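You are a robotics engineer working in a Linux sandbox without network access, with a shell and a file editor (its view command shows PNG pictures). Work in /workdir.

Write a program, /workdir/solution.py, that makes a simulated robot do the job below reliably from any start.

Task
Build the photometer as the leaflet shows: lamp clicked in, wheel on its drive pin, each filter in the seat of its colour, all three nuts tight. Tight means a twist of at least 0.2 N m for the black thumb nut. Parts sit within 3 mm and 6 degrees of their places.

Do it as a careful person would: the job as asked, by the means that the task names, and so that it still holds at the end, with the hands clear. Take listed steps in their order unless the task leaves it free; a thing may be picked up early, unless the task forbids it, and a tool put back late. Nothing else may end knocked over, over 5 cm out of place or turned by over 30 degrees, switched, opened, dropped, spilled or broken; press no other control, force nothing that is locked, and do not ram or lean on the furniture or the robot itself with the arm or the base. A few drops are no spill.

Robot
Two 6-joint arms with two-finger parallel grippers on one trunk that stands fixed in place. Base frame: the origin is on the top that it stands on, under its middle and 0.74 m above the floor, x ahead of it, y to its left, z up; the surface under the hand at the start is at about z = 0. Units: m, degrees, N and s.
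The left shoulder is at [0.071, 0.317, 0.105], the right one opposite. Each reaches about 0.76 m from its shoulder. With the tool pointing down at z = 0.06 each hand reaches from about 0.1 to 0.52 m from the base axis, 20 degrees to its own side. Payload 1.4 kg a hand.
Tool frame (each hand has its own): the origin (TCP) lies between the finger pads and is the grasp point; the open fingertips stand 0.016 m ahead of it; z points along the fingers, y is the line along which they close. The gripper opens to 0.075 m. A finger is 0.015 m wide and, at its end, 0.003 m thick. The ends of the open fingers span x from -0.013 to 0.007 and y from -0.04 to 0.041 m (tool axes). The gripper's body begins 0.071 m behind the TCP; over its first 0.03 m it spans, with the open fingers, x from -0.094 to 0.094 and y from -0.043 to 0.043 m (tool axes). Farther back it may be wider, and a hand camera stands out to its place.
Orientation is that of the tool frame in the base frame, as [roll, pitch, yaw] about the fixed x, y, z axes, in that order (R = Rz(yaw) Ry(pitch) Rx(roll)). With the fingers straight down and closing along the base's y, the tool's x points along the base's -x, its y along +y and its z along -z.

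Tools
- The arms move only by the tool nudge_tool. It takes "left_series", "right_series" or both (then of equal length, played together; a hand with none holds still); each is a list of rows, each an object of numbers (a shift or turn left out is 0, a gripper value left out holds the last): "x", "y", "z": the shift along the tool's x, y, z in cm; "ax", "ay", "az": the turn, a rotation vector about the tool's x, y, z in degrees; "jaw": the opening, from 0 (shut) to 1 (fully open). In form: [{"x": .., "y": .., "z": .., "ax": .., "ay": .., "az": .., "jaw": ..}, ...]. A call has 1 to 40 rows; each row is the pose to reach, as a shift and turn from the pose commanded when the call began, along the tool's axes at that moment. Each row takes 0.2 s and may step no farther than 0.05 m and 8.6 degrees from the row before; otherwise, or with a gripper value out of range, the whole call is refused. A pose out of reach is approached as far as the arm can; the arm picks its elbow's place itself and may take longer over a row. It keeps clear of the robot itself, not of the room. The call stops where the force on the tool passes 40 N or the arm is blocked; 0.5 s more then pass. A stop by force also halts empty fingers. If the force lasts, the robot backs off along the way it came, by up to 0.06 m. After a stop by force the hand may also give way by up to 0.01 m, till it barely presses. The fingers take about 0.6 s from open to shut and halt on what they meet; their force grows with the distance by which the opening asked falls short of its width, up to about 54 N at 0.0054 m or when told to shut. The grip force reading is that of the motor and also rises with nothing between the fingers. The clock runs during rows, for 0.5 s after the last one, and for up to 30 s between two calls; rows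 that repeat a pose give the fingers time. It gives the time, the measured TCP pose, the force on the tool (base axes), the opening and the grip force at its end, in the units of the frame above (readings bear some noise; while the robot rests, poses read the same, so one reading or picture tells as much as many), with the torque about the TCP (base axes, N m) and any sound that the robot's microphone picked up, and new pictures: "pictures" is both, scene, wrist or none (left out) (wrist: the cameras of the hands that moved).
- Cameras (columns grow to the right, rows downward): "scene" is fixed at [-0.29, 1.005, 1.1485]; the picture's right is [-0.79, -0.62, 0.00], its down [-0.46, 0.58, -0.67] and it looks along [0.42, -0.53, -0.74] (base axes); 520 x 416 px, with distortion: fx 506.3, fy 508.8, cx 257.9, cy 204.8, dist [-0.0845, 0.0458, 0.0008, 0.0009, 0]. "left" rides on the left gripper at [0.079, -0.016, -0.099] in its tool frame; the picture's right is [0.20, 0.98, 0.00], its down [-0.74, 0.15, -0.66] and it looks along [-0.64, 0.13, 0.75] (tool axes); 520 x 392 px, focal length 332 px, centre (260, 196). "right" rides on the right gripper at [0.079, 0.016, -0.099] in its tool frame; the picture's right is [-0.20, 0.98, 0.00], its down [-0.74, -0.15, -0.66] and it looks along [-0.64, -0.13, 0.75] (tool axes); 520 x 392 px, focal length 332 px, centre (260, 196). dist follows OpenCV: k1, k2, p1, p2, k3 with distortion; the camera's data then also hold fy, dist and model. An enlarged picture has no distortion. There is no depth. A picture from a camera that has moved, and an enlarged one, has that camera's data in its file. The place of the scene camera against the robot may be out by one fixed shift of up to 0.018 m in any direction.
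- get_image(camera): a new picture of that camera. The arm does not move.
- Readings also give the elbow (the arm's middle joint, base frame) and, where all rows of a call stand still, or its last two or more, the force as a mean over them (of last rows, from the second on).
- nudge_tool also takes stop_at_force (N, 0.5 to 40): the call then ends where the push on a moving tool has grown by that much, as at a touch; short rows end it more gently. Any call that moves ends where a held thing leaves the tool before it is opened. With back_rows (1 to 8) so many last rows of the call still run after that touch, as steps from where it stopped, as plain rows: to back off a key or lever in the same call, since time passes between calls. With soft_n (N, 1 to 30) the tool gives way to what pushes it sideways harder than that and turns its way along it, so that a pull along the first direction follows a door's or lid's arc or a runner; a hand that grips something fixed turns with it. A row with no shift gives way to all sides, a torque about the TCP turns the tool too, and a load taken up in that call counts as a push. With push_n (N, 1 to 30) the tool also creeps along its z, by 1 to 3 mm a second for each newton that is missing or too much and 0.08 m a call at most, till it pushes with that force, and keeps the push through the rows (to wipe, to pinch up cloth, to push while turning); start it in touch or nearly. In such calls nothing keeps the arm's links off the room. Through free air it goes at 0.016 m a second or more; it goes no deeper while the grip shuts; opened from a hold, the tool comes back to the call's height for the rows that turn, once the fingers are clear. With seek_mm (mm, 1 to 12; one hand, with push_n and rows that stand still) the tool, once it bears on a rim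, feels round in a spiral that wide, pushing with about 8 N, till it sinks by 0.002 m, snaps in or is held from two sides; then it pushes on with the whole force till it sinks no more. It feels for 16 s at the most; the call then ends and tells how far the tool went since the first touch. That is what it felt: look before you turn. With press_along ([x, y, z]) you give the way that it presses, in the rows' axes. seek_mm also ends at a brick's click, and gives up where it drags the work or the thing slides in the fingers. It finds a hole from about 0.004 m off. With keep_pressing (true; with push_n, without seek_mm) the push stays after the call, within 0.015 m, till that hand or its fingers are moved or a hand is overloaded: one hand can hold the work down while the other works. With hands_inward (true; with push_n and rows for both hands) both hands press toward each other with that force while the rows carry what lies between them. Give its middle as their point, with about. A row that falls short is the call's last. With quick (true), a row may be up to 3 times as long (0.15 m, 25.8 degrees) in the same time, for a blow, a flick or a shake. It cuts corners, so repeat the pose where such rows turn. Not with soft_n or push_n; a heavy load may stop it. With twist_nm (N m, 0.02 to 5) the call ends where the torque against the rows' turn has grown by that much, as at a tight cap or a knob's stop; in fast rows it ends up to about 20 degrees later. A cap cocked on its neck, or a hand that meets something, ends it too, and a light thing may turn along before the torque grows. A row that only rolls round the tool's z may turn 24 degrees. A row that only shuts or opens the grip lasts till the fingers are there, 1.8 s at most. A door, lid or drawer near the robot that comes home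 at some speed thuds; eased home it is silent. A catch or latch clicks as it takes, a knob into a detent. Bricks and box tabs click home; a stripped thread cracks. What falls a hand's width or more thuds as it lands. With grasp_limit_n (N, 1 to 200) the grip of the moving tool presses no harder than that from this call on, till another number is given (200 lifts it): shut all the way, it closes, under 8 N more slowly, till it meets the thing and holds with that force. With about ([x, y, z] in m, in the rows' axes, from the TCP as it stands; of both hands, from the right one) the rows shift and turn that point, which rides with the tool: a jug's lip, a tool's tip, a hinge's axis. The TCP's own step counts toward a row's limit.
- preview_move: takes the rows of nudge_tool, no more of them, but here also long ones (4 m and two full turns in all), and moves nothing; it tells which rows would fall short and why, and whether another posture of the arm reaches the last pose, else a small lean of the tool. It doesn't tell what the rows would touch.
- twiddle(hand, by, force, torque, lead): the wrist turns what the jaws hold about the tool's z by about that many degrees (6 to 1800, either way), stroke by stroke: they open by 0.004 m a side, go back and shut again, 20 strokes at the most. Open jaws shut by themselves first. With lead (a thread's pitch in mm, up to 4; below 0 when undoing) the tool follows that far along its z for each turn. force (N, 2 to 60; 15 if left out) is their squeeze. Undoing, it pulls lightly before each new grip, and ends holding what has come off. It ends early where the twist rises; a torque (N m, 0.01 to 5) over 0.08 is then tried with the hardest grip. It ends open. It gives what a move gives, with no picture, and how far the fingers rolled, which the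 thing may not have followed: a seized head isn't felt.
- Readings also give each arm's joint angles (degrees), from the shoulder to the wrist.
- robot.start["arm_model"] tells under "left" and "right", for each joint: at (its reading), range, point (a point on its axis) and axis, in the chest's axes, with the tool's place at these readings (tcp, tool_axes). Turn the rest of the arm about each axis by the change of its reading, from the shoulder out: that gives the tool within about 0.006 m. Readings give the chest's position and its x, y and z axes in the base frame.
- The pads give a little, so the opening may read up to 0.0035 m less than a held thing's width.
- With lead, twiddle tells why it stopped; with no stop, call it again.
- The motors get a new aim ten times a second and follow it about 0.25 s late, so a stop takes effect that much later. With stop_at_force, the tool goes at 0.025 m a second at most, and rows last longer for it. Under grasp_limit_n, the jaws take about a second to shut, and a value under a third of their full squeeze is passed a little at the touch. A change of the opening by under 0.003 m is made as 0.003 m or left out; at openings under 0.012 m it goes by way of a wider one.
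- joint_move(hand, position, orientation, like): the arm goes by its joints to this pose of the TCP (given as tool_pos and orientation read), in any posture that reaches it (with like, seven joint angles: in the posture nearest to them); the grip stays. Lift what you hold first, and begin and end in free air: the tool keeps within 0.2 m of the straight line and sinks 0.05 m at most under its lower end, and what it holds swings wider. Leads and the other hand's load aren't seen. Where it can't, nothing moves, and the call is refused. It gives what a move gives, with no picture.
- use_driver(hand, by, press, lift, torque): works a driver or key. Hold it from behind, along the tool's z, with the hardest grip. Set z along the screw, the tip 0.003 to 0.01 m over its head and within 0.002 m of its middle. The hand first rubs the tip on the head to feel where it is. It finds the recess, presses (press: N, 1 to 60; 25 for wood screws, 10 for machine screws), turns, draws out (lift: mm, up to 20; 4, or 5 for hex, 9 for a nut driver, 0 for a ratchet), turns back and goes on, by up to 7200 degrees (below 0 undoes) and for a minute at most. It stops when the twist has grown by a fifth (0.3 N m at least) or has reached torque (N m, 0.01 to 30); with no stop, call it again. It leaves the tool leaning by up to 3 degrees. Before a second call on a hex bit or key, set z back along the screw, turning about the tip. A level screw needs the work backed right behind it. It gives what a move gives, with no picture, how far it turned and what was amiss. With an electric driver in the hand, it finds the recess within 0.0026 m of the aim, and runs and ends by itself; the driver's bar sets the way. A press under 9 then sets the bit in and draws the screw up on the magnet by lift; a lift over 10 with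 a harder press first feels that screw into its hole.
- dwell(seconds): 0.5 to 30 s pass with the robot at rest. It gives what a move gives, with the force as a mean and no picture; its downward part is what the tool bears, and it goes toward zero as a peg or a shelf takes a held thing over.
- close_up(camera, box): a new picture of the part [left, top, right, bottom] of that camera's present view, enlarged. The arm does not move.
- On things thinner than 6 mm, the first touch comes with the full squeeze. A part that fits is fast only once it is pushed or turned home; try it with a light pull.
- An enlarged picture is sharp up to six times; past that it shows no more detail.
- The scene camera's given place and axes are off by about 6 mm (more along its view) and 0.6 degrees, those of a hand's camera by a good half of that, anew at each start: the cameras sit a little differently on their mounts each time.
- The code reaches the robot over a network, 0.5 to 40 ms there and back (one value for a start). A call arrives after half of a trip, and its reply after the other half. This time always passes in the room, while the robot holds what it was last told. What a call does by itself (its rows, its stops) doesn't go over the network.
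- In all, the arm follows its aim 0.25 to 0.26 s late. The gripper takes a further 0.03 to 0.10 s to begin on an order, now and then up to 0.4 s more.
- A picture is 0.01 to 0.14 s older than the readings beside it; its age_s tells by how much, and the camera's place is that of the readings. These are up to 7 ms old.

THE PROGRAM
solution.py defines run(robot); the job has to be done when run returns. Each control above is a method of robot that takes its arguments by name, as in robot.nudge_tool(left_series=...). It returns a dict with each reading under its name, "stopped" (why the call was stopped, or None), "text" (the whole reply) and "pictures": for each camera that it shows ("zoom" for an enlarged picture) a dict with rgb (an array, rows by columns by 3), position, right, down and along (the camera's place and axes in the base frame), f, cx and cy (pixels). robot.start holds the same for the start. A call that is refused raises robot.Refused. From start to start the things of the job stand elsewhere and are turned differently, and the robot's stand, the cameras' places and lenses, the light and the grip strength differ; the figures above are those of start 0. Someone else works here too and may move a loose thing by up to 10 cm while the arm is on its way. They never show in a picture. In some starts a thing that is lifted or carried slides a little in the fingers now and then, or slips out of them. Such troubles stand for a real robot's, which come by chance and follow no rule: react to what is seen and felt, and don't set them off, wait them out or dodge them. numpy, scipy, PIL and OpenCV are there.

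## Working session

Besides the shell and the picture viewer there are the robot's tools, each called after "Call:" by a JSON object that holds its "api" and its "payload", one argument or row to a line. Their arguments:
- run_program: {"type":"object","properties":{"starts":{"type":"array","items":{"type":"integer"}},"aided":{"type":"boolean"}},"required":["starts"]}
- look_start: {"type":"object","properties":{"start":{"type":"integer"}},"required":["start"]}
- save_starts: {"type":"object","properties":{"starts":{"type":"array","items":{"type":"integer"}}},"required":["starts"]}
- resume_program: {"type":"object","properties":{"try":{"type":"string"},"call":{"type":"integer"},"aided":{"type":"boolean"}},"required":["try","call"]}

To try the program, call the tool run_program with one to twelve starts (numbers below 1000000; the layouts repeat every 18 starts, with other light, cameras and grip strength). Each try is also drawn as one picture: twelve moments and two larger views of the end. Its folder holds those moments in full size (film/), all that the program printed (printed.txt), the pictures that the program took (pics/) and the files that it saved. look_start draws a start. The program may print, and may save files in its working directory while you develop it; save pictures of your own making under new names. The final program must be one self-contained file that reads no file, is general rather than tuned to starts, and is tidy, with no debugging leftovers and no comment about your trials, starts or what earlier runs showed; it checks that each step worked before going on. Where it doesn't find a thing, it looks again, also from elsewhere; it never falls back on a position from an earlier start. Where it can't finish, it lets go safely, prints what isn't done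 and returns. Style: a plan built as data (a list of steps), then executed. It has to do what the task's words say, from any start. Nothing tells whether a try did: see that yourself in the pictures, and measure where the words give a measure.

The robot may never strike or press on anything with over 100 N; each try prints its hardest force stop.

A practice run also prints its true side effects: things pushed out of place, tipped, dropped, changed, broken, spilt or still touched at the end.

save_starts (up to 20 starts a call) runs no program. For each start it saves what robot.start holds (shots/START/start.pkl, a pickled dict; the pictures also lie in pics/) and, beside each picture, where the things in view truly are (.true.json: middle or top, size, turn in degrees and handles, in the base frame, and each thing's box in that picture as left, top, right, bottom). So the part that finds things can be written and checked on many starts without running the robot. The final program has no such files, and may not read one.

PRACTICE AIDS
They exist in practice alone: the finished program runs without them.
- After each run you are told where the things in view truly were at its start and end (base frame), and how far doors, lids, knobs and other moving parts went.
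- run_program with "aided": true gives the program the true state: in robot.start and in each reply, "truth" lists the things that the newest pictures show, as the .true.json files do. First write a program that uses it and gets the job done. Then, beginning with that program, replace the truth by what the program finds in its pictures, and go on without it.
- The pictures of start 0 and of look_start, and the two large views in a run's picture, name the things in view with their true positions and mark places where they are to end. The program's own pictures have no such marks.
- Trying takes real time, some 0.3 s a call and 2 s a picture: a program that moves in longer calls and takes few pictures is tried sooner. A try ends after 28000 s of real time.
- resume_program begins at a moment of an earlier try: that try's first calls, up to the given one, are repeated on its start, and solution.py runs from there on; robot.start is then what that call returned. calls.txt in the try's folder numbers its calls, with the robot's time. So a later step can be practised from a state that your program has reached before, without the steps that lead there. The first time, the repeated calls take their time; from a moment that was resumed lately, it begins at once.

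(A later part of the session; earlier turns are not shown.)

```bash
cd /workdir/dev/src; cat 00_head.py 10_geometry.py 20_things.py
```

```text
"""Builds the photometer in the leaflet's order, guided by the two hand cameras.

Lengths are in millimetres, poses are 4 x 4 matrices, and angles are radians
unless they are written as constants times DEG.
"""
from contextlib import suppress
from dataclasses import dataclass, field
from functools import cache, cached_property

import cv2
import numpy as np
from numpy.linalg import inv, norm
from scipy.ndimage import grey_closing
from scipy.optimize import least_squares
from scipy.sparse import csr_matrix, vstack
from scipy.spatial import ConvexHull
from scipy.spatial.transform import Rotation

cv2.setNumThreads(1)
DEG = np.pi / 180


# ------------------------------------------------------------------ geometry

def turn(axis, angle):
    """Pose(s) turned about axis 0, 1 or 2."""
    angle = np.asarray(angle, float)
    i, j = (axis + 1) % 3, (axis + 2) % 3
    pose = np.zeros(angle.shape + (4, 4)) + np.eye(4)
    pose[..., i, i] = pose[..., j, j] = np.cos(angle)
    pose[..., j, i], pose[..., i, j] = np.sin(angle), -np.sin(angle)
    return pose


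def shift(x=0.0, y=0.0, z=0.0):
    """Pose(s) shifted without a turn."""
    place = np.stack(np.broadcast_arrays(x, y, z), -1)
    pose = np.zeros(place.shape[:-1] + (4, 4)) + np.eye(4)
    pose[..., :3, 3] = place
    return pose


def twisted(twist):
    """The pose given by a shift and a rotation vector."""
    pose = shift(*twist[:3])
    pose[:3, :3] = Rotation.from_rotvec(twist[3:]).as_matrix()
    return pose


def twist_of(pose):
    """Shift and rotation vector of one pose or of a row of poses."""
    return np.concatenate([pose[..., :3, 3], Rotation.from_matrix(pose[..., :3, :3]).as_rotvec()], -1)


def carried(pose, points):
    """Points taken from the frame of the pose(s) into the parent frame."""
    return points @ np.swapaxes(pose[..., :3, :3], -1, -2) + pose[..., None, :3, 3]


def yaw_of(pose):
    return np.arctan2(pose[..., 1, 0], pose[..., 0, 0])


def lean_of(pose):
    return np.arccos(np.clip(pose[..., 2, 2], -1, 1))


def levelled(pose):
    return shift(*pose[:3, 3]) @ turn(2, yaw_of(pose))


def wrapped(angle, period=2 * np.pi):
    return (angle + period / 2) % period - period / 2


def circle(radius, z, count, at=(0, 0)):
    angle = np.arange(count) * 2 * np.pi / count
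    return np.c_[at[0] + radius * np.cos(angle), at[1] + radius * np.sin(angle), np.full(count, z)]


class Shape:
    """A thing's visible edges and its solid pieces, in its own frame."""

    def __init__(self):
        self.edges = np.zeros((0, 3, 3))  # point, direction, and the side it is seen from
        self.walls, self.drums, self.blocks = [], [], []

    def rim(self, radius, z, facing=0, at=(0, 0)):
        """A level circle; facing 1 keeps only the half toward the eye, -1 the other half."""
        count = int(np.clip(5 * radius, 20, 100))
        out = circle(1, 0, count)
        return self._add(circle(radius, z, count, at), np.cross([0, 0, 1], out), facing * out)

    def underside(self, *radii, z=0):
        """Level circles that show only from below."""
        for radius in radii:
            out = circle(1, 0, int(np.clip(5 * radius, 20, 100)))
            self._add(radius * out + (0, 0, z), np.cross([0, 0, 1], out), (0, 0, -1))
        return self

    def line(self, start, end, facing=(0, 0, 0), step=4):
        span = np.subtract(end, start)
        count = max(3, int(norm(span) / step))
        return self._add(start + np.outer((np.arange(count) + 0.5) / count, span), span / norm(span), facing)

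    def wall(self, radius, low, high, at=(0, 0)):
        """The two outlines of an upright cylinder."""
        self.walls.append((np.array(at), radius, np.linspace(low, high, int(4 + (high - low) / 3))))
        return self

    def drum(self, radius, low, high, at=(0, 0)):
        """A solid upright cylinder."""
        self.drums.append((np.array(at), radius, low, high))
        return self

    def block(self, corners):
        """A convex solid."""
        self.blocks.append(np.unique(ConvexHull(corners).equations.round(6), axis=0))
        return self

    def box(self, xs, ys, zs):
        return self.block([(x, y, z) for x in xs for y in ys for z in zs])

    def _add(self, *columns):
        self.edges = np.concatenate([self.edges, np.stack(np.broadcast_arrays(*columns), 1)])
        return self

    @cached_property
    def points(self):
        """Points all over the shape."""
        return np.vstack([self.edges[::3, 0]] + [circle(radius, z, 10, at) for at, radius, low, high in self.drums
                                                 for z in np.linspace(low, high, 2 + int((high - low) / 20))])

    def outline(self, eye):
        """Points and directions of the edges that face the eye and are not hidden by the shape."""
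        point, direction, facing = self.edges.transpose(1, 0, 2)
        sight = (eye - point) / norm(eye - point, axis=1, keepdims=True)
        seen = (facing * sight).sum(1) >= 0.08 * norm(facing, axis=1)
        points, directions = [point[seen]], [direction[seen]]
        for at, radius, heights in self.walls:
            away = eye[:2] - at
            for side in (-1, 1):
                angle = np.arctan2(away[1], away[0]) + side * np.arccos(radius / max(radius, norm(away)))
                points.append(circle(0, 0, len(heights), at + radius * np.array([np.cos(angle), np.sin(angle)])))
                points[-1][:, 2] = heights
                directions.append(np.tile([0, 0, 1.0], (len(heights), 1)))
        points, directions = np.vstack(points), np.vstack(directions)
        seen = ~self.hides(points, eye, -0.3)
        return points[seen], directions[seen]

    def hides(self, points, eye, margin):
        """Which points have a solid, grown by the margin, between them and the eye."""
        hidden = np.zeros(len(points), bool)
        ray = eye - points + 1e-9
        for at, radius, low, high in self.drums:
            ends = (np.array([[low - margin], [high + margin]]) - points[:, 2]) / ray[:, 2]
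            enter, leave = np.clip(np.sort(ends, 0), 0, 1)
            start = points[:, :2] - at
            nearest = np.clip(-(start * ray[:, :2]).sum(1) / (ray[:, :2] ** 2).sum(1), enter, leave)
            hidden |= (leave > enter) & (norm(start + nearest[:, None] * ray[:, :2], axis=1) < radius + margin)
        for planes in self.blocks:
            rate = ray @ planes[:, :3].T
            crossing = (margin - points @ planes[:, :3].T - planes[:, 3]) / rate
            enter = np.where(rate < 0, crossing, 0).max(1).clip(0)
            hidden |= np.where(rate > 0, crossing, 1).min(1).clip(max=1) > enter
        return hidden

    def distance(self, points):
        """How far each point is, at least, from the solids; below zero inside."""
        gaps = [np.maximum(norm(points[..., :2] - at, axis=-1) - radius,
                           np.maximum(low - points[..., 2], points[..., 2] - high))
                for at, radius, low, high in self.drums]
        gaps += [(points @ planes[:, :3].T + planes[:, 3]).max(-1) for planes in self.blocks]
        return np.min(gaps, 0)


# -------------------------------------------------------------------- things

SPINDLE, STUD, DRIVE_PIN = (-30, 0), (18, 0), (-30, -22.5)  # on the base
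POSTS = ((18, 66), (18, -66))
SEAT_COLOURS = ("red", "orange", "yellow", "green", "teal", "blue", "purple", "white")
SEATS = {colour: tuple(at[:2]) for colour, at in zip(SEAT_COLOURS, circle(48, 0, 8))}  # on the wheel
COLOURS = {  # the ranges of hue, of saturation and of brightness against the table
    "red": ((-8, 9), (0.3, 1), (0.4, 9)), "orange": ((17, 31), (0.3, 1), (0.5, 9)),
    "yellow": ((46, 60), (0.3, 1), (0.6, 9)), "green": ((105, 140), (0.25, 1), (0.3, 9)),
    "teal": ((168, 192), (0.25, 1), (0.4, 9)), "blue": ((226, 245), (0.3, 1), (0.4, 9)),
    "purple": ((272, 298), (0.25, 1), (0.35, 9)), "navy": ((209, 222), (0.35, 1), (0.4, 9)),
    "brass": ((34, 50), (0.3, 1), (0.4, 9)), "lamp": ((46, 80), (0.15, 0.65), (0.7, 9)),
    "brown": ((8, 30), (0.4, 1), (0.3, 9)), "pale": ((0, 360), (0, 0.15), (0.7, 9)), "metal": ((0, 360), (0, 0.55), (0, 9)),
    "white": ((0, 360), (0, 0.1), (1.05, 9)), "steel": ((0, 360), (0, 0.3), (0.7, 9)),
    "black": ((0, 360), (0, 0.35), (0, 0.6)), "mirror": ((0, 360), (0, 0.55), (0.7, 9))}


@dataclass(eq=False)
class Kind:
    """What one sort of thing looks like. Its frame lies at the middle of its foot."""
    name: str
    shape: Shape
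    radius: float
    height: float
    rings: list = ()  # (radius, height) of the circles that catch the eye from above
    patches: list = ()  # (colour, points of that colour)
    grip: tuple = ()  # its width where it is gripped, and the fingertips' height above its foot
    ring_at: tuple = (0, 0)
    period: float = 0.0  # the turn after which it looks the same again; 0 if it is round
    flanks: list = ()  # (colour, points of that colour) on its sides and underneath

    @property
    def middle(self):
        return shift(z=self.height / 2)

    @property
    def flip(self):
        return self.middle @ turn(0, np.pi) @ inv(self.middle)

    @cached_property
    def reach(self):
        """How far it reaches from its middle."""
        return norm(self.shape.points - self.middle[:3, 3], axis=1).max()

    def colours(self, eye):
        """(colour, points of that colour) as far as they show to an eye."""
        return [(colour, points[~self.shape.hides(points, eye, -0.3)]) for colour, points in (*self.patches, *self.flanks)]


def flank(colour, *rings):
    return colour, np.vstack([circle(radius, z, 12) for radius, z in rings])


def base_kind():
    shape = Shape().block([(x * (110 - inset), y * (85 - inset), z) for x in (-1, 1) for y in (-1, 1)
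                           for z, inset in ((0, 0), (28, 0), (31.8, 4))])
    for side in (-1, 1):
        shape.line((80.05 + 19.95 * side, -54, 32.2), (80.05 + 19.95 * side, 54, 32.2))
        shape.line((61, 55 * side, 32.2), (99, 55 * side, 32.2))
        for y in (48.65, 19.74, 14.52):
            shape.line((70, y * side, 32.2), (90, y * side, 32.2))
        for y in (-34, 0, 34):
            shape.line((80.12 + 15.32 * side, y - 10, 32.2), (80.12 + 15.32 * side, y + 10, 32.2))
        shape.line((109.6 * side, -75, 30.4), (109.6 * side, 75, 30.4), (-side, 0, 0))
        shape.line((-100, 84.6 * side, 30.4), (100, 84.6 * side, 30.4), (0, -side, 0))
    for at, low, top in ((SPINDLE, 56, 88), (POSTS[0], 32, 100), (POSTS[1], 32, 100)):
        shape.wall(4, low + 2, top - 18, at).rim(3, top, -1, at).drum(4, low, top - 1, at)
    shape.rim(28, 56, at=SPINDLE).drum(28, 53, 56, SPINDLE).rim(19.85, 32, 1, SPINDLE).drum(20, 32, 53, SPINDLE)
    shape.rim(4, 38, -1, STUD).rim(4.85, 32, 1, STUD).drum(5, 32, 37, STUD)
    frame = [(x, y, 32) for x in (62.4, 97.7) for y in (-40, -17, 17, 40)] + [(80, 52, 32), (80, -52, 32)]
    top = [(x, y, 32) for x in (-95, -70, 45) for y in (-70, -45, 45, 70)]
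    return Kind("base", shape, 140, 100, [(28, 56)], [("navy", np.array(frame)), ("white", np.array(top))],
                ring_at=SPINDLE, period=360 * DEG)


def wheel_kind():
    shape = Shape().rim(66, 4, -1).rim(66, 0, 1).drum(66, 0, 4).rim(15, 20).rim(4.55, 20).drum(15, 4, 20)
    shape.rim(5.25, 4.2, at=(0, -22.5))
    patches = [("black", circle(60, 4, 16)[1::2])]
    for colour, at in SEATS.items():
        shape.rim(13.9, 9, -1, at).rim(13.9, 4, 1, at).rim(10.9, 9, at=at).drum(13.9, 4, 9, at)
        patches.append((colour, circle(12.4, 9, 8, at)))
    return Kind("wheel", shape, 66, 20, [(66, 3)], patches, (30, 8), period=360 * DEG)


def bridge_kind():
    shape = Shape().box((-19, 19), (-80, 80), (0, 8)).rim(18.6, 24).rim(16.07, 24).drum(18.6, 8, 24)
    for side in (-1, 1):
        for z, facing in ((8, -side), (0, side)):
            shape.line((19 * side, -77, z), (19 * side, 77, z), (facing, 0, 0))
            shape.line((-17, 80 * side, z), (17, 80 * side, z), (0, facing, 0))
        shape.rim(4.95, 8, at=(0, 66 * side))
    plate = [(x, y, 8) for x in (-12, 12) for y in (-72, -55, -40, 40, 55, 72)]
    return Kind("bridge", shape, 82, 24, [(18.6, 24), (16, 24)], [("navy", np.array(plate))], (37.2, 12),
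                period=180 * DEG)


def filter_kind(colour):
    shape = Shape().rim(10, 15.4).rim(6.94, 16).rim(10, 1.1, 1).wall(10, 2, 14).drum(10, 1.1, 15.4)
    shape.underside(8.7, 6.4).underside(10, z=1.1)
    return Kind(colour + " filter", shape, 10, 16, [(10, 15.4)], [(colour, circle(8.4, 16, 12))], (20, 7.5),
                flanks=[flank(colour.replace("white", "pale"), (7.5, 0), (10, 5), (10, 11))])


BASE, WHEEL, BRIDGE = base_kind(), wheel_kind(), bridge_kind()
FILTERS = {colour: filter_kind(colour) for colour in SEAT_COLOURS}
PLUG = Kind("lamp plug",
            Shape().rim(5, 16.2).rim(9, 14.8).rim(9, 0, 1).underside(9, 6.4).wall(9, 1, 13).drum(9, 0, 14.8),
            9, 16, [(9, 14.8), (5, 16.2)], [("lamp", circle(2.5, 16.2, 6)), ("brass", circle(7.3, 16, 10))], (18, 4),
            flanks=[flank("brass", (7.5, 0), (9, 4), (9, 11))])
DIFFUSER = Kind("diffuser",
                Shape().rim(13, 13).rim(13, 0, 1).underside(13, 10.5).wall(13, 1, 12).drum(13, 0, 13),
                13, 14, [(13, 13)], [("white", np.vstack([circle(10, 13.5, 8), circle(4, 14, 4)]))], (26, 3.5),
                flanks=[flank("pale", (11.7, 0), (13, 4), (13, 9))])
NUT = Kind("thumb nut",
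           Shape().rim(7.25, 16).rim(4.35, 16).rim(13.4, 14.6, -1).rim(13.4, 5, 1).underside(7.8, 4.35)
           .underside(13.4, z=5).wall(7.8, 0.5, 3.5).drum(13.3, 5, 14.6).drum(7.2, 0, 16),
           13.5, 16, [(13.3, 14.6), (7.2, 16)], [("black", circle(10, 16, 10)), ("brass", circle(5.8, 16, 8))], (27, 4.5),
           flanks=[flank("black", (11, 5), (13.3, 8), (13.3, 12)), flank("brass", (6, 0), (7.8, 2))])
SPACER = Kind("spacer",
              Shape().rim(9, 48).rim(5.66, 48).rim(9, 0, 1).underside(9, 5.66).wall(9, 2, 46).drum(9, 0, 48),
              9, 48, [(9, 48), (5, 48)], [("steel", circle(7.3, 48, 8)), ("black", circle(1.5, 48, 4))], (18, 32),
              flanks=[flank("metal", (7.3, 0), (9, 12), (9, 36))])
VIAL = Kind("vial",
            Shape().rim(15.7, 52.1).rim(14.5, 29.85, 1).rim(14.5, 1.8, 1).underside(14.5, z=1.8).underside(16, z=36.5)
            .wall(14.5, 3, 28).wall(16, 38, 50).drum(14.5, 0, 37).drum(15.6, 37, 52.1),
            16, 53, [(15.7, 52.1)], [("white", np.vstack([circle(12, 53, 8), circle(5, 53, 4)]))], (32, 37),
            flanks=[flank("brown", (8, 0), (14.5, 9), (14.5, 22)), flank("pale", (16, 45))])
HOOD = Kind("hood",
            Shape().rim(12, 62.3).rim(23, 60, -1).rim(21, 62, 1).rim(23, 0, 1).underside(23, 20.5).wall(23, 2, 58).drum(23, 0, 60),
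            23, 62, [(23, 60), (12, 62.3)], [("black", circle(17, 62, 12)), ("mirror", circle(6, 62.3, 6))], (46, 42),
            flanks=[flank("black", (7, 0), (23, 15), (23, 45))])
POLE = Kind("camera pole", Shape().drum(52, 0, 50).drum(42, 0, 110).drum(35, 0, 200, (-25, 0)).drum(45, 0, 500, (-65, 0)),
            110, 500)
SHOULDER = Kind("shoulder", Shape().drum(55, 0, 140), 55, 140)
OTHER_ARM = Kind("other arm", Shape().drum(70, 0, 420), 70, 420)
PILLAR = Kind("backdrop", Shape().drum(40, 0, 90).drum(40, 0, 280, (25, 0)), 65, 280)

FINGER = np.array([  # along the tool's z: how far back a finger reaches in x, and its thickness
    (-71, -94, 28), (-54, -94, 23), (-47, -72, 20), (-40, -60, 17), (-27, -45, 12), (-13, -31, 7), (3, -17, 4.5),
    (16.3, -5, 2.5)])


def hand_shape(opening):
    """The fingers and what else of the hand its camera sees, in the tool's frame."""
    shape = Shape().box((-94, 12), (-70, 70), (-140, -58))
    for side in (-1, 1):
        for sections in (FINGER[5:], FINGER[3:6], FINGER[1:4]):
            shape.block([(x, side * (opening / 2 + y), z) for z, back, thickness in sections
                         for x in (7.5, back) for y in (0, thickness)])
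    return shape


def hand_points(opening, side):
    """Points all over the hand, in the tool's frame."""
    points = []
    for z in (16.3, 12, 8, 3, -2, -8, -13, -20, -27, -34, -40, -47, -54):
        back, thickness = (np.interp(z, FINGER[:, 0], column) for column in FINGER.T[1:])
        points += [(x, sign * (opening / 2 + y), z) for x in np.linspace(back, 7, 4 if z > 0 else 6 if z > -30 else 8)
                   for y in (0, thickness) for sign in (-1, 1)]
    points += [(x, y, z) for x in np.linspace(-94, 10, 8) for y in np.linspace(-43, 43, 7) for z in (-71, -101)]
    camera = np.array([84, -16 if side == "left" else 16, -103])
    points += [camera + (x, y, z) for x in (-15, 15) for y in (-15, 0, 15) for z in (-15, 15)]
    return np.vstack([points, np.linspace(camera, (-10, 0, -140), 6)]
                     + [circle(36, z, 8, (-44, 0)) for z in (-140, -180)])


def open_fingers():
    """The outline of the fully open fingers against the table, in the tool's frame."""
    shape = Shape()
    outside = np.array([(6.29, 39.94, 15.56), (7.36, 44.14, -12.74), (8.29, 54.49, -40)])
    inside = np.array([(5.94, 37.5, 16.2), (-4.9, 37.5, 16.51), (-16.81, 37.5, 3.38), (-28.68, 37.5, -14)])
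    for corners in (outside, inside, outside * [1, -1, 1], inside * [1, -1, 1]):
        for start, end in zip(corners, corners[1:]):
            shape.line(start, end, step=1.5)
    return shape


@dataclass(eq=False)
class Thing:
    kind: Kind
    pose: np.ndarray
    lost: bool = False  # it is no longer known to be at that pose
    tumbled: bool = False  # it may lie any way up

    @property
    def place(self):
        return self.pose[:3, 3]

    @property
    def middle(self):
        return (self.pose @ self.kind.middle)[:3, 3]

    @property
    def upright(self):
        return lean_of(self.pose) < 4 * DEG

    @property
    def solid(self):
        return self.kind.shape, self.pose

    @property
    def points(self):
        return carried(self.pose, self.kind.shape.points)

    def distance(self, points):
        return self.kind.shape.distance(carried(inv(self.pose), points))


def joined(things, frame):
    """One shape for all these upright things, in the given frame."""
    whole = Shape()
    for thing in things:
        shape, pose = thing.kind.shape, inv(frame) @ thing.pose
        spin, side, rise = pose[:2, :2], pose[:2, 3], pose[2, 3]
        whole.edges = np.concatenate([whole.edges, shape.edges @ pose[:3, :3].T + np.outer([1, 0, 0], pose[:3, 3])])
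        whole.walls += [(spin @ at + side, radius, heights + rise) for at, radius, heights in shape.walls]
        whole.drums += [(spin @ at + side, radius, low + rise, high + rise) for at, radius, low, high in shape.drums]
        whole.blocks += [planes @ inv(pose) for planes in shape.blocks]
    return whole
```

```bash
cd /workdir/dev/src; cat 30_vision.py 
```

```text
# -------------------------------------------------------------------- vision

def sample(image, pixels):
    pixels = pixels.astype(np.float32)
    return cv2.remap(image, pixels[..., 0], pixels[..., 1], cv2.INTER_LINEAR)


def edge_field(image, floor):
    """Edges as vectors at twice their angle: long where an edge is clear, whatever its sign."""
    gx, gy = cv2.Sobel(image, -1, 1, 0, scale=1 / 8), cv2.Sobel(image, -1, 0, 1, scale=1 / 8)
    xx, yy, xy = (cv2.transform(a * b, np.ones((1, 3))) for a, b in ((gx, gx), (gy, gy), (gx, gy)))
    return np.dstack([xx - yy, 2 * xy]) / (xx + yy + floor ** 2)[..., None]


class Picture:
    """One picture with its lens, the camera's pose and the hand that shows in it."""

    def __init__(self, data, eye, hand=None, grey=None):
        self.data, self.grey, self.colour_maps = data, grey, {}
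        self.focal, self.centre = data["f"], np.array([data["cx"], data["cy"]]) - 0.5
        self.size = np.array(data["rgb"].shape[1::-1])
        self.eye, self.hand = eye, hand

    def forget(self):
        """Frees the memory that all that was worked out from the picture takes."""
        self.colour_maps.clear()
        for name in ("rgb", "edges", "hsv", "plan"):
            vars(self).pop(name, None)

    def shrunk(self, factor):
        data = {name: self.data[name] * factor for name in ("f", "cx", "cy")}
        data["rgb"] = cv2.resize(self.data["rgb"], None, fx=factor, fy=factor, interpolation=cv2.INTER_AREA)
        return Picture(data, self.eye, self.hand, self.grey)

    @cached_property
    def rgb(self):
        return cv2.GaussianBlur(self.data["rgb"].astype(np.float32), (0, 0), 0.8)

    @cached_property
    def grain(self):
        """The slope of brightness that noise alone gives."""
        return max(0.5, float(np.median(norm(cv2.Sobel(self.rgb, -1, 1, 0, scale=1 / 8)[::3, ::3], axis=2))))

    @cached_property
    def edges(self):
        return edge_field(self.rgb, 3 * self.grain)

    @cached_property
    def hsv(self):
        return cv2.split(cv2.cvtColor(self.rgb / np.float32(self.grey), cv2.COLOR_RGB2HSV))

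    @cached_property
    def clear(self):
        """1 where the hand leaves the view free."""
        u, v = np.meshgrid(*((np.arange(0, size, 4) + 1.5 - at) / self.focal for size, at in zip(self.size, self.centre)))
        view = inv(self.hand[1]) @ self.eye
        far = carried(view, 1000 * np.c_[u.ravel(), v.ravel(), np.ones(u.size)])
        free = ~self.hand[0].hides(far, view[:3, 3], 1).reshape(u.shape)
        return cv2.resize(free.astype(np.float32), tuple(self.size))

    def colour_map(self, colour):
        """For each pixel, from 0 to 1, how well it fits the colour."""
        if colour not in self.colour_maps:
            hue, saturation, brightness = self.hsv
            ranges = COLOURS[colour]
            hue = wrapped(hue - np.float32(np.mean(ranges[0])), 360) + np.float32(np.mean(ranges[0]))
            outside = [np.maximum(np.maximum(low - value, value - high), 0) / softness for value, (low, high), softness
                       in zip((hue, saturation, brightness), ranges, (3, 0.08, 0.15))]
            self.colour_maps[colour] = np.exp(-sum(each ** 2 for each in outside)) * self.clear
        return self.colour_maps[colour]

    def likeness(self, kind, poses):
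        """For each pose, from 0 to 1, how well the picture has the colours of a thing that stands there."""
        shares = []
        for colour, points in kind.patches:
            pixels = self.project(carried(poses, points))
            found, seen = sample(self.colour_map(colour), pixels), sample(self.clear, pixels)
            shares.append((found.mean(1) + 0.03) / (seen.mean(1) + 0.1))
        return np.prod(shares, 0) ** (1 / len(shares))

    def tint(self, kind, pose, others):
        """From 0 to 1, how well the picture has the colours of a thing in any attitude."""
        shares, counts = [0.3], [1]
        for colour, points in kind.colours((inv(pose) @ self.eye)[:3, 3]):
            points = carried(pose, points)
            points = points[self.shows(points, others)]
            if len(points):
                shares.append(0.04 + 0.96 * sample(self.colour_map(colour), self.project(points)[None]).mean())
                counts.append(min(len(points), 8))
        return np.exp(np.average(np.log(shares), weights=counts))

    @cached_property
    def plan(self):
        return Plan(self)

    def sees(self, points):
        """Which far points are in the frame and beside the hand."""
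        return sample(self.clear, self.project(points)[None])[0] > 0.5

    def project(self, points):
        local = carried(inv(self.eye), points)
        return self.centre + self.focal * local[..., :2] / np.maximum(local[..., 2:], 1)

    def shows(self, points, others=(), margin=2.0):
        """Which points are in the frame and hidden neither by the hand nor by other (shape, pose) pairs."""
        pixels = self.project(points)
        seen = ((pixels > 3) & (pixels < self.size - 4)).all(1)
        for shape, pose, grown in [(*other, 0.5) for other in others] + ([(*self.hand, margin)] if self.hand else []):
            back = inv(pose)
            seen &= ~shape.hides(carried(back, points), (back @ self.eye)[:3, 3], grown)
        return seen


class Outline:
    """A shape's visible edge points in one picture, and how they move with the shape."""

    def __init__(self, picture, shape, pose, others, margin):
        self.picture = picture
        points, directions = shape.outline((inv(pose) @ picture.eye)[:3, 3])
        seen = picture.shows(carried(pose, points), others, margin)
        points, directions = points[seen], directions[seen]
        view = inv(picture.eye) @ pose
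        local = carried(view, points)
        self.pixels = picture.project(carried(pose, points))
        self.scale = picture.focal / local[:, 2]
        lens = np.zeros((len(points), 2, 3))
        lens[:, 0, 0] = lens[:, 1, 1] = 1
        lens[:, :, 2] = -local[:, :2] / local[:, 2:]
        by_shift = self.scale[:, None, None] * lens @ view[:3, :3]
        self.motion = np.concatenate([by_shift, np.cross(points[:, None], by_shift)], 2)
        along = np.einsum("nij,nj->ni", by_shift, directions)
        self.along = along / norm(along, axis=1, keepdims=True)
        self.across = self.along[:, ::-1] * [-1, 1]

    def lengths(self):
        """How much of the outline each point stands for, where lines that fall together count once."""
        apart = norm(self.pixels[:, None] - self.pixels, axis=2) / self.scale
        return 1 / np.exp(-(apart / 1.5) ** 2).sum(1)

    def agreement(self, twists, blur, weights=None):
        """How well the picture's edges follow the outline after each of the twists."""
        edges = cv2.GaussianBlur(self.picture.edges, (0, 0), blur) if blur else self.picture.edges
        found = sample(edges, self.pixels + np.tensordot(twists, self.motion, (1, 2)))
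        x, y = self.across.T
        return np.average((found * np.c_[x * x - y * y, 2 * x * y]).sum(2), 1, weights)

    def misses(self, reach):
        """How far across the outline the likeliest edge lies, in pixels, and how clear it is."""
        steps = np.arange(-reach - 1.5, reach + 1.6, 0.5)
        grid = self.pixels[:, None] + steps[:, None] * self.across[:, None]
        profile = sum(sample(self.picture.rgb, grid + k * self.along[:, None]) for k in (-1.5, 0, 1.5))
        slope = norm(profile[:, 4:] - profile[:, :-4], axis=2) / 6
        before, here, after = slope[:, :-2], slope[:, 1:-1], slope[:, 2:]
        merit = np.sqrt(here) * (here >= after) * (here > before) * np.exp(-1.4 * (steps[3:-3] / reach) ** 2)
        best = np.arange(len(merit)), merit.argmax(1)
        before, here, after = before[best], here[best], after[best]
        miss = steps[3:-3][best[1]] + 0.25 * (before - after) / np.minimum(before - 2 * here + after, -1e-6)
        return miss, (merit[best] > 0) * here ** 2 / (here ** 2 + (3 * self.picture.grain) ** 2)


@dataclass
class Fit:
    pose: np.ndarray
    quality: float = 0.0  # from 0 for no likeness to 1 for every edge in place
    count: int = 0  # edge points in view
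    certainty: np.ndarray = None  # inverse covariance of a twist of the pose, from the pictures alone

    def good(self, quality=0.3, count=25):
        return self.quality > quality and self.count >= count

    @property
    def evidence(self):
        return (self.quality - 0.45) * np.sqrt(self.count)


def slack(shifts, turns, frame=np.eye(4)):
    """The twists by which a guess may be off: millimetres along and degrees about the axes of a frame."""
    axes = frame[:3, :3]
    twists = np.block([[axes, np.cross(frame[:3, 3], axes.T).T], [np.zeros((3, 3)), axes]])
    return twists * np.r_[np.broadcast_to(shifts, 3), np.broadcast_to(turns, 3) * DEG]


def search(outline, spread):
    """The twist, within about twice the spread, that lays the outline best on the picture's edges."""
    random = np.random.default_rng(0)
    motion = outline.motion @ spread
    squares, axes = np.linalg.eigh(np.einsum("nij,nik->jk", motion, motion) / len(motion))
    squares = abs(squares)
    seeds, width = np.zeros((1, 6)), 1.5 * np.sqrt(squares[-1])
    cell = width / 2
    while width > 1:
        steps = random.normal(size=(1200, 6)) / np.sqrt(0.7 + squares / width ** 2) @ axes.T
        tries = np.vstack([seeds, seeds[random.integers(len(seeds), size=len(steps))] + steps])
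        merit = outline.agreement(tries @ spread.T, max(0.8, width / 5)) * np.exp(-0.01 * (tries ** 2).sum(1))
        tries = tries[np.argsort(-merit)]
        rivals = np.unique(np.round(tries @ axes * np.sqrt(squares) / cell)[:, -2:], axis=0, return_index=True)[1]
        seeds, width = np.vstack([tries[:10], tries[np.sort(rivals)[1:9]]]), 0.65 * width
    return spread @ seeds[0]


def fit(shape, guess, spread, pictures, others=(), margin=2.0):
    """Lays a shape on the pictures' edges, from a guess and the slack that it has."""
    def outlines(pose):
        every = [Outline(picture, shape, pose, others, margin) for picture in pictures]
        return [outline for outline in every if len(outline.pixels) >= 8]

    first = outlines(guess)
    if not first:
        return Fit(guess)
    pose, certainty = guess @ twisted(search(first[0], spread)), None
    for reach in (5, 4, 4, 3, 3, 2, 2, 2):
        rows, misses = [np.zeros((0, 6))], [[]]
        for outline in outlines(pose):
            miss, clear = outline.misses(reach)
            noise = np.hypot(0.5, 0.15 * outline.scale)
            weight = np.sqrt(clear / (1 + (miss / np.maximum(noise, reach - 2.0)) ** 2)) / noise
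            rows.append(weight[:, None] * np.einsum("ni,nij->nj", outline.across, outline.motion))
            misses.append(weight * miss)
        rows, prior = np.vstack(rows), inv(spread @ spread.T)
        certainty = rows.T @ rows
        pull = rows.T @ np.concatenate(misses) - prior @ twist_of(inv(guess) @ pose)
        pose = pose @ twisted(np.linalg.solve(certainty + prior, pull))
    last = outlines(pose)
    counts = [len(outline.pixels) for outline in last]
    quality = np.dot([outline.agreement(np.zeros((1, 6)), 0)[0] for outline in last], counts) / max(1, sum(counts))
    return Fit(pose, quality, sum(counts), certainty)


def ring_scores(edges, radius):
    """For each pixel, how well the edges round it make a circle of that radius."""
    y, x = np.mgrid[-int(radius) - 2:int(radius) + 3, -int(radius) - 2:int(radius) + 3] + 1e-6
    band = np.exp(-((np.hypot(x, y) - radius) / max(0.7, 0.03 * radius)) ** 2)
    band /= band.sum() * (x * x + y * y)
    return cv2.filter2D(edges[0], -1, band * (x * x - y * y)) + cv2.filter2D(edges[1], -1, band * 2 * x * y)


class Plan:
    """A picture redrawn as if the camera looked straight down, so that level circles are round."""

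    def __init__(self, picture):
        self.picture, self.known = picture, {}
        focal, (cx, cy) = picture.focal, picture.centre
        lens = np.array([[focal, 0, cx], [0, focal, cy], [0, 0, 1]]) @ picture.eye[:3, :3].T
        corners = np.array([(u, v, 1) for u in (0, picture.size[0]) for v in (0, picture.size[1])]) @ inv(lens).T
        corners = focal * np.clip(corners[:, :2] / np.maximum(-corners[:, 2:], 1e-3), -1.5, 1.5)
        self.origin = corners.min(0)
        size = np.maximum(corners.max(0) - self.origin, 8).astype(int)
        warp = lens @ [[1, 0, self.origin[0]], [0, 1, self.origin[1]], [0, 0, -focal]]
        image = cv2.warpPerspective(picture.rgb, warp, tuple(size), flags=cv2.INTER_LINEAR | cv2.WARP_INVERSE_MAP)
        self.edges = cv2.split(edge_field(image, 3 * picture.grain))

    def circles(self, rings, floor):
        """Places (x, y, score) where such rings show on a thing that stands at the floor's height."""
        key = tuple(rings), floor
            eye, focal = self.picture.eye[:3, 3], self.picture.focal
            depth = max(eye[2] - floor - rings[0][1], 40)
            scores = sum(ring_scores(self.edges, radius * focal / depth) for radius, _ in rings) / len(rings)
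            v, u = np.nonzero((scores >= cv2.dilate(scores, np.ones((7, 7)))) & (scores > 0.2))
            best = np.argsort(-scores[v, u])[:40]
            self.known[key] = np.c_[eye[:2] + (np.c_[u, v] + self.origin) * depth / focal, scores[v, u]][best]

    def spots(self, kind, floor):
        """The likeliest poses of such a thing, best first, each with a score from 0 to 1."""
        circles = self.circles(kind.rings, floor)
        if not len(circles):
            return []
        yaws = np.arange(0, kind.period + 1e-9, 3 * DEG)
        poses = shift(circles[:, :1], circles[:, 1:2], floor) @ turn(2, yaws) @ shift(*-np.array(kind.ring_at))
        likeness = self.picture.likeness(kind, poses.reshape(-1, 4, 4)).reshape(len(circles), -1)
        scores, best = likeness.max(1) * circles[:, 2], likeness.argmax(1)
        return [(scores[i], poses[i, best[i]]) for i in np.argsort(-scores)[:6] if likeness[i, best[i]] > 0.35]


def table_grey(pictures):
    """The colour that a camera gives to the grey table."""
    pixels = np.vstack([picture.rgb[:250:4, ::4].reshape(-1, 3) for picture in pictures])
    pixels = pixels[(pixels.min(1) > np.maximum(60, 0.7 * pixels.max(1))) & (pixels.max(1) < 240)]
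    return np.median(pixels / pixels.mean(1, keepdims=True), 0) * np.median(pixels.mean(1))
```

```bash
cd /workdir/dev/src; cat 35_finding.py 40_arm.py
```

```text
# ------------------------------------------------------------ finding things

FLOOR = 2.0  # between the table and the bottom of a tray
TABLE = np.stack(np.meshgrid(np.arange(0, 701, 5.0), np.arange(-850, 851, 5.0), 0.0, indexing="ij"), -1)[:, :, 0]
SCREEN = np.array([(x, y, 0.0) for y in range(-14, 15) for x in range(-14, 15)])  # a thing reaches 12 cells of it


def on_table(place):
    return (-50 < place[0]) & (place[0] < 720) & (abs(place[1]) < 900)


def bare_table(pictures):
    """For each point of TABLE, 1 if most of the pictures that show it show plain grey there."""
    plain = seen = 0
    for picture in pictures:
        _, saturation, brightness = picture.hsv
        smooth = cv2.blur(norm(picture.edges, axis=2), (5, 5)) < 0.3
        pixels = picture.project(TABLE)
        plain += sample(picture.clear * (smooth & (saturation < 0.12) & (abs(brightness - 0.9) < 0.35)), pixels)
        seen += sample(picture.clear, pixels)
        picture.forget()
    return cv2.medianBlur(np.uint8(plain > 0.55 * seen), 5)


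def backdrop(bare, parts):
    """Pillars that stand for the leaflet and for whatever else lies behind the bare table and the parts."""
    free = bare > 0
    for thing in parts:
        free |= thing.distance(TABLE + (0, 0, 2)) < 35
    ends = grey_closing(np.where(free, TABLE[..., 0], 0).max(0), 40)
    return [Thing(PILLAR, shift(x + 55, y)) for x, y in zip(ends[::6], TABLE[0, ::6, 1]) if 450 < x < 680]


def sightings(kind, picture):
    """(score, pose) for each spot in the picture that looks like such a thing, best first."""
    found = []
    for score, pose in picture.plan.spots(kind, FLOOR):
        if score > 0.25 and on_table(pose[:, 3]):
            laid = fit(kind.shape, pose, slack((2, 2, 3), (1, 1, 3)), [picture])
            standing = np.exp(-((laid.pose[2, 3] - FLOOR) / 12) ** 2)
            found.append((laid.quality * picture.likeness(kind, laid.pose[None])[0] * standing, laid.pose))
    return sorted(found, key=lambda each: -each[0])


def votes(kind, pictures, seen):
    """(score, thing) for each place where the pictures agree on such a thing, given what is seen in each."""
    top = circle(kind.rings[0][0], kind.rings[0][1], 6, kind.ring_at)
    result = []
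    for _, pose in sum(seen, []):
        scores, weights, poses = [], [], []
        for picture, each in zip(pictures, seen):
            away = norm(picture.eye[:3, 3] - pose[:3, 3])
            near = [(score, other) for score, other in each if norm(other[:2, 3] - pose[:2, 3]) < 4 + away / 60]
            if near or picture.sees(carried(pose, top)).all():
                score, other = near[0] if near else (0, pose)
                scores.append(score), weights.append(min(2, (450 / away) ** 4)), poses.append(other)
        merit = np.multiply(scores, weights)
        agreed = levelled(poses[merit.argmax()])
        agreed[:3, 3] = np.average([other[:3, 3] for other in poses], 0, merit + 1e-6)
        result.append((0.75 * merit.sum() / (sum(weights) + 0.3) + 0.25 * max(scores), Thing(kind, agreed)))
    return result


def find_things(kinds, pictures, known, wanted=lambda thing: True):
    """The best match for each of the kinds among what stands on the table, where no other thing does."""
    seen = {kind: [] for kind in kinds}
    for picture in pictures:
        for kind in seen:
            seen[kind].append(sightings(kind, picture))
        picture.forget()
    candidates = [vote for kind in seen for vote in votes(kind, pictures, seen[kind]) if vote[0] > 0.35 and wanted(vote[1])]
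    missing, found = list(kinds), []
    for score, thing in sorted(candidates, key=lambda vote: -vote[0] - bool(vote[1].kind.period)):
        foot = thing.place + [0, 0, 1.0]
        if thing.kind in missing and all(other.distance(foot[None])[0] > 4 for other in known + found):
            missing.remove(thing.kind)
            found.append(thing)
    return found


def find_base(picture, guess=None):
    """The base's fit in a picture whose camera may be some degrees off, or None."""
    guesses = [pose for _, pose in picture.plan.spots(BASE, 0)[:2] if on_table(pose[:, 3])] if guess is None else [guess]
    for pose in guesses:
        laid = fit(BASE.shape, pose, slack((3, 3, 10) if guess is None else 10, 2), [picture], margin=5)
        if laid.good(0.6, 150):
            return fit(BASE.shape, laid.pose, slack(3, 2), [picture], margin=5)
    return None


@cache
def attitudes(kind):
    """How a thing looks from every side: its poses about a line of sight, by lean, and for each its edges and colours.

    Edges and colours are weights on the cells of SCREEN, with one layer after the other.
    """
    leans, spins = np.arange(0, 75 if kind.period else 181, 12) * DEG, turn(2, np.arange(0, 360, 10) * DEG)
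    poses, edges, colours = [], [], []

    def cells(points):
        at = np.round(points[..., :2] * 300 / (300 + points[..., 2:]) * 12 / kind.reach).astype(int).clip(-14, 14) + 14
        return 29 * at[..., 1] + at[..., 0]

    def weights(values, cell, layers):
        row = np.broadcast_to(np.arange(len(cell))[:, None], cell.shape)
        return csr_matrix((values.ravel(), (row.ravel(), cell.ravel())), (len(cell), layers * len(SCREEN)), np.float32)

    for lean in leans:
        for yaw in np.arange(0, kind.period + 1e-9, 15 * DEG):
            pose = turn(0, np.pi + lean) @ turn(2, yaw) @ inv(kind.middle)
            eye, turned = (inv(pose) @ shift(z=-300))[:3, 3], spins @ pose
            points, directions = kind.shape.outline(eye)
            apart = np.unique(cells(carried(pose, points)), return_index=True)[1]
            along = directions[apart] @ turned[:, :2, :3].transpose(0, 2, 1)
            angle, cell = 2 * np.arctan2(along[..., 0], -along[..., 1]), cells(carried(turned, points[apart]))
            edges.append(weights(np.c_[np.cos(angle), np.sin(angle)] / len(apart), np.c_[cell, cell + len(SCREEN)], 2))
            patches = kind.colours(eye)
            cell = np.hstack([cells(carried(turned, points)) + i * len(SCREEN) for i, (_, points) in enumerate(patches)])
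            colours.append(weights(np.full(cell.shape, 1 / cell.shape[1]), cell, len(patches)))
            poses.append(turned)
    return np.reshape(poses, (len(leans), -1, 4, 4)), vstack(edges), vstack(colours)


def new_edges(picture, known):
    """The picture's edges without those of the hand and the known things."""
    explained = np.uint8(picture.clear < 0.5)
    for thing in known:
        u, v = Outline(picture, *thing.solid, (), 1).pixels.round().astype(int).T
        explained[v, u] = 1
    return picture.edges * (1 - cv2.dilate(explained, np.ones((5, 5))))[..., None]


def resting_frames(kind, picture, promise, known):
    """Where the middle of such a thing could rest behind the most promising pixels, with z along the line of sight."""
    eye, thickness = picture.eye[:3, 3], min(kind.radius, kind.height / 2)
    v, u = 2 * np.array(np.nonzero(promise[::2, ::2] > 0.02))
    rays = np.c_[(np.c_[u, v] - picture.centre) / picture.focal, np.ones(len(u))] @ picture.eye[:3, :3].T
    points = np.vstack([eye + rays * (z + thickness - eye[2]) / rays[:, 2:].clip(max=-0.1) for z in (FLOOR, 32, 62, 88)])
    resting = clearance(points, [thing for thing in known if thing.kind.height < 120]) < thickness + 8
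    fine = np.flatnonzero(resting & (clearance(points, known) > 0.4 * thickness) & (norm(points - eye, axis=1) < 1.6 * eye[2]))
    points = points[fine[np.argsort(-np.tile(promise[v, u], 4)[fine])]]
    points = points[on_table(points.T) & picture.shows(points, [thing.solid for thing in known if thing.kind is PILLAR])]
    frames = shift(*points[:8000].T)
    sight = frames[:, :3, 3] - eye
    across = np.cross(picture.eye[:3, 1], sight)
    axes = np.stack([across, np.cross(sight, across), sight], 2)
    frames[:, :3, :3] = axes / norm(axes, axis=1, keepdims=True)
    return frames


def glimpses(kind, picture, known, count, apart):
    """The likeliest (score, pose) for such a thing in any attitude; at one place, their axes are that far apart."""
    turned, edges, colours = attitudes(kind)
    picture = picture.shrunk(min(1, 20 * picture.eye[2, 3] / picture.focal / kind.reach))
    fresh = cv2.GaussianBlur(new_edges(picture, known), (0, 0), 0.9)
    tints = [picture.colour_map(colour) for colour, _ in (*kind.patches, *kind.flanks)]
    promise = cv2.blur(np.max(tints, 0), (27, 27)) * cv2.blur(norm(fresh, axis=2), (27, 27))
    frames, scores, poses = resting_frames(kind, picture, promise, known), [[]], [np.zeros((0, 4, 4))]
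    for first in range(0, len(frames), 500):
        pixels = picture.project(carried(frames[first:first + 500], SCREEN * kind.reach / 12))
        merit = ((edges @ np.hstack(cv2.split(sample(fresh, pixels))).T)
                 * (colours @ np.hstack([sample(tint, pixels) for tint in tints]).T))
        for options, merits in zip(turned, np.split(merit, len(turned))):
            scores.append(merits.max(0)), poses.append(frames[first:first + 500] @ options[merits.argmax(0)])
    scores, poses, found = np.concatenate(scores), np.concatenate(poses) @ kind.middle, []
    while len(found) < count and scores.max(initial=0) > 0.1:
        best = poses[scores.argmax()]
        found.append((scores.max(), best @ inv(kind.middle)))
        scores[(norm(poses[:, :2, 3] - best[:2, 3], axis=1) < kind.reach) & (lean_of(inv(best) @ poses) <= apart)] = 0
    return found


def matched(kind, pose, pictures, others):
    """(score, pose) of a thing that is laid on each of the pictures, starting from a rough pose."""
    for error in (4, 1.5):
        spread = slack(error, np.array([1.5, 1.5, 1.5 if kind.period else 0.01]) * error, kind.middle)
        fits = [fit(kind.shape, pose, spread, [picture], others, 1) for picture in pictures]
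        certainty, pull = inv(spread @ spread.T) / 10, np.zeros(6)
        for laid in fits:
            if laid.good(0.1):
                weights = Calibration.weights(laid, 1, 1) * laid.quality ** 2
                certainty += weights.T @ weights
                pull += weights.T @ weights @ twist_of(inv(pose) @ laid.pose)
        pose = pose @ twisted(np.linalg.solve(certainty, pull))
    total, length = 0, 1
    for laid, picture in zip(fits, pictures):
        if laid.count:
            outline = Outline(picture, kind.shape, laid.pose, others, 1)
            lengths, tint = outline.lengths(), picture.tint(kind, laid.pose, others)
            total += outline.agreement(np.zeros((1, 6)), 0, lengths)[0] * tint ** 0.5 * lengths.sum()
            length += lengths.sum()
    return Fit(pose, total / length, length)


def recognised(kind, pictures, guesses, known):
    """The fit that explains most in close pictures from several sides, whichever way up the thing lies."""
    guesses = guesses + [pose for picture in pictures for _, pose in glimpses(kind, picture, known, 4, 30 * DEG)]
    others = [thing.solid for thing in known]
    fits = sorted((matched(kind, pose, pictures, others) for pose in guesses), key=lambda laid: -laid.evidence)
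    for laid in fits[:0 if kind.period else 2]:
        fits.append(matched(kind, laid.pose @ kind.flip, pictures, others))
    return max(fits, key=lambda laid: laid.evidence, default=Fit(None))

# ---------------------------------------------------------------------- arms

JOINT_LOW = np.array([-140, -85, 24, -88, -85, -118]) * DEG
JOINT_HIGH = np.array([140, 115, 172, 88, 85, 118]) * DEG
FULL_OPENING = 75.0


class Chain:
    """The arm as a turntable, three parallel joints and a wrist that swings and rolls."""

    def __init__(self, model, chest):
        points, axes = 1000 * (np.array(model["point"]) + chest), np.array(model["axis"])
        wrist = points[5] + axes[5] * np.dot(points[6] - points[5], axes[5])
        forearm = points[4] - points[3]
        self.axis = points[0, :2]
        self.shoulder = norm((points[1] - points[0])[:2]), points[1, 2]
        self.links = norm([points[3] - points[1], forearm, wrist - points[4]], axis=1)
        self.bend = (model["at"][1] + model["at"][3]) * DEG - np.arctan2(norm(forearm[:2]), forearm[2])
        self.tip = np.array(model["tool_axes"]) @ (1000 * (np.array(model["tcp"]) + chest) - wrist)

    def pitches(self, joints):
        return np.cumsum(joints[..., 1:4], -1) - [0, self.bend, 0]

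    def pose(self, joints):
        pitch = self.pitches(joints)
        wrist = shift(self.shoulder[0] + np.sin(pitch) @ self.links, 0, self.shoulder[1] + np.cos(pitch) @ self.links)
        return (shift(*self.axis) @ turn(2, joints[..., 0]) @ wrist @ turn(1, pitch[..., 2])
                @ turn(0, joints[..., 4]) @ turn(2, joints[..., 5]) @ shift(*self.tip))

    def joints(self, pose):
        """Joint angles for the pose(s); out of reach, the elbow comes out straight."""
        upper, fore, hand = self.links
        wrist = (pose @ shift(*-self.tip))[..., :3, 3] - [*self.axis, self.shoulder[1]]
        bearing = np.arctan2(wrist[..., 1], wrist[..., 0])
        local = turn(2, -bearing) @ pose
        pitch = np.arctan2(local[..., 0, 2], local[..., 2, 2]) % (2 * np.pi)
        out = norm(wrist[..., :2], axis=-1) - self.shoulder[0] - hand * np.sin(pitch)
        up = wrist[..., 2] - hand * np.cos(pitch)
        elbow = np.arccos(np.clip((out ** 2 + up ** 2 - upper ** 2 - fore ** 2) / (2 * upper * fore), -1, 1))
        lean = np.arctan2(out, up) - np.arctan2(fore * np.sin(elbow), upper + fore * np.cos(elbow))
        return np.stack([bearing, lean, elbow + self.bend, pitch - lean - elbow - self.bend,
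                         -np.arcsin(np.clip(local[..., 1, 2], -1, 1)),
                         np.arctan2(local[..., 1, 0], local[..., 1, 1])], -1)



def pose_read(reply, side):
    pose = shift(*np.multiply(reply[side + "_tool_pos"], 1000))
    pose[:3, :3] = Rotation.from_euler("xyz", reply[side + "_orientation"], degrees=True).as_matrix()
    return pose


def camera_read(data):
    pose = shift(*np.multiply(data["position"], 1000))
    pose[:3, :3] = Rotation.from_matrix(np.c_[data["right"], data["down"], data["along"]]).as_matrix()
    return pose


class Calibration:
    """Where an arm's tool and camera truly are: its stand, its joints' zeros and its camera all sit a little off."""
    SPREAD = np.array([(3, 3, 3, DEG, DEG, DEG),
                       (0.3 * DEG, DEG, 1.5 * DEG, 3 * DEG, 3 * DEG, 3 * DEG),
                       (2.5, 2.5, 3, 0.35 * DEG, 0.35 * DEG, 0.35 * DEG)])

    def __init__(self, start, side):
        self.chain = Chain(start["arm_model"][side], start["chest position"])
        self.given_camera = inv(pose_read(start, side)) @ camera_read(start["pictures"][side])
        self.base_views, self.finger_view = [], None
        self.set(np.zeros(18))

    def set(self, errors):
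        self.errors = errors
        stand, self.zeros, camera = errors.reshape(3, 6) * self.SPREAD
        self.stand = shift(*self.chain.axis) @ twisted(stand) @ shift(*-self.chain.axis)
        self.camera = self.given_camera @ twisted(camera)

    def tool(self, joints):
        return self.stand @ self.chain.pose(joints + self.zeros)

    def joints(self, tool):
        return self.chain.joints(inv(self.stand) @ tool) - self.zeros

    @staticmethod
    def weights(found, shift_noise, turn_noise):
        """Turns the twist by which a fitted pose is missed into a multiple of its noise."""
        noise = np.diag(np.repeat([shift_noise, turn_noise * DEG], 3) ** 2)
        return inv(np.linalg.cholesky(noise + 9 * inv(found.certainty + 1e-3 * np.eye(6))))

    def add_fingers(self, pictures):
        """The fingers are the one dark thing that stays in place while the hand moves."""
        bright = dict(pictures[0].data, rgb=np.sort([picture.data["rgb"] for picture in pictures], 0)[-2])
        found = fit(open_fingers(), np.eye(4), slack(3, 0.5), [Picture(bright, self.given_camera)])
        if found.good(0.6):
            self.finger_view = inv(self.given_camera) @ found.pose, self.weights(found, 0.2, 0.2)

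    def add_base(self, joints, eye, found):
        self.base_views.append((joints, inv(eye) @ found.pose, self.weights(found, 0.6, 0.15)))

    def misfit(self, base):
        """How badly the views so far agree with the errors as they are set, and with the base at that pose."""
        misses = [np.zeros(0)]
        if self.finger_view:
            misses.append(self.finger_view[1] @ twist_of(self.camera @ self.finger_view[0]))
        if self.base_views:
            joints, seen, weights = map(np.array, zip(*self.base_views))
            twists = twist_of(inv(base) @ self.tool(joints) @ self.camera @ seen)
            misses.append(np.einsum("nij,nj->ni", weights, twists).ravel())
        misses = np.concatenate(misses)
        return np.r_[self.errors, misses / (1 + (misses / 3) ** 2) ** 0.25]


def calibrate(calibrations, base):
    """Solves for all arms' errors together with the pose of the base, which it returns."""
    def misfit(values):
        for calibration, errors in zip(calibrations, values[3:].reshape(-1, 18)):
            calibration.set(errors)
        return np.concatenate([calibration.misfit(placed(values)) for calibration in calibrations])

    def placed(values):
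        return base @ shift(*values[:2]) @ turn(2, values[2] * DEG)

    best = least_squares(misfit, np.r_[0, 0, 0, np.ravel([each.errors for each in calibrations])], method="lm",
                         x_scale=1.0, xtol=1e-4, ftol=1e-5).x
    misfit(best)
    return placed(best)
```

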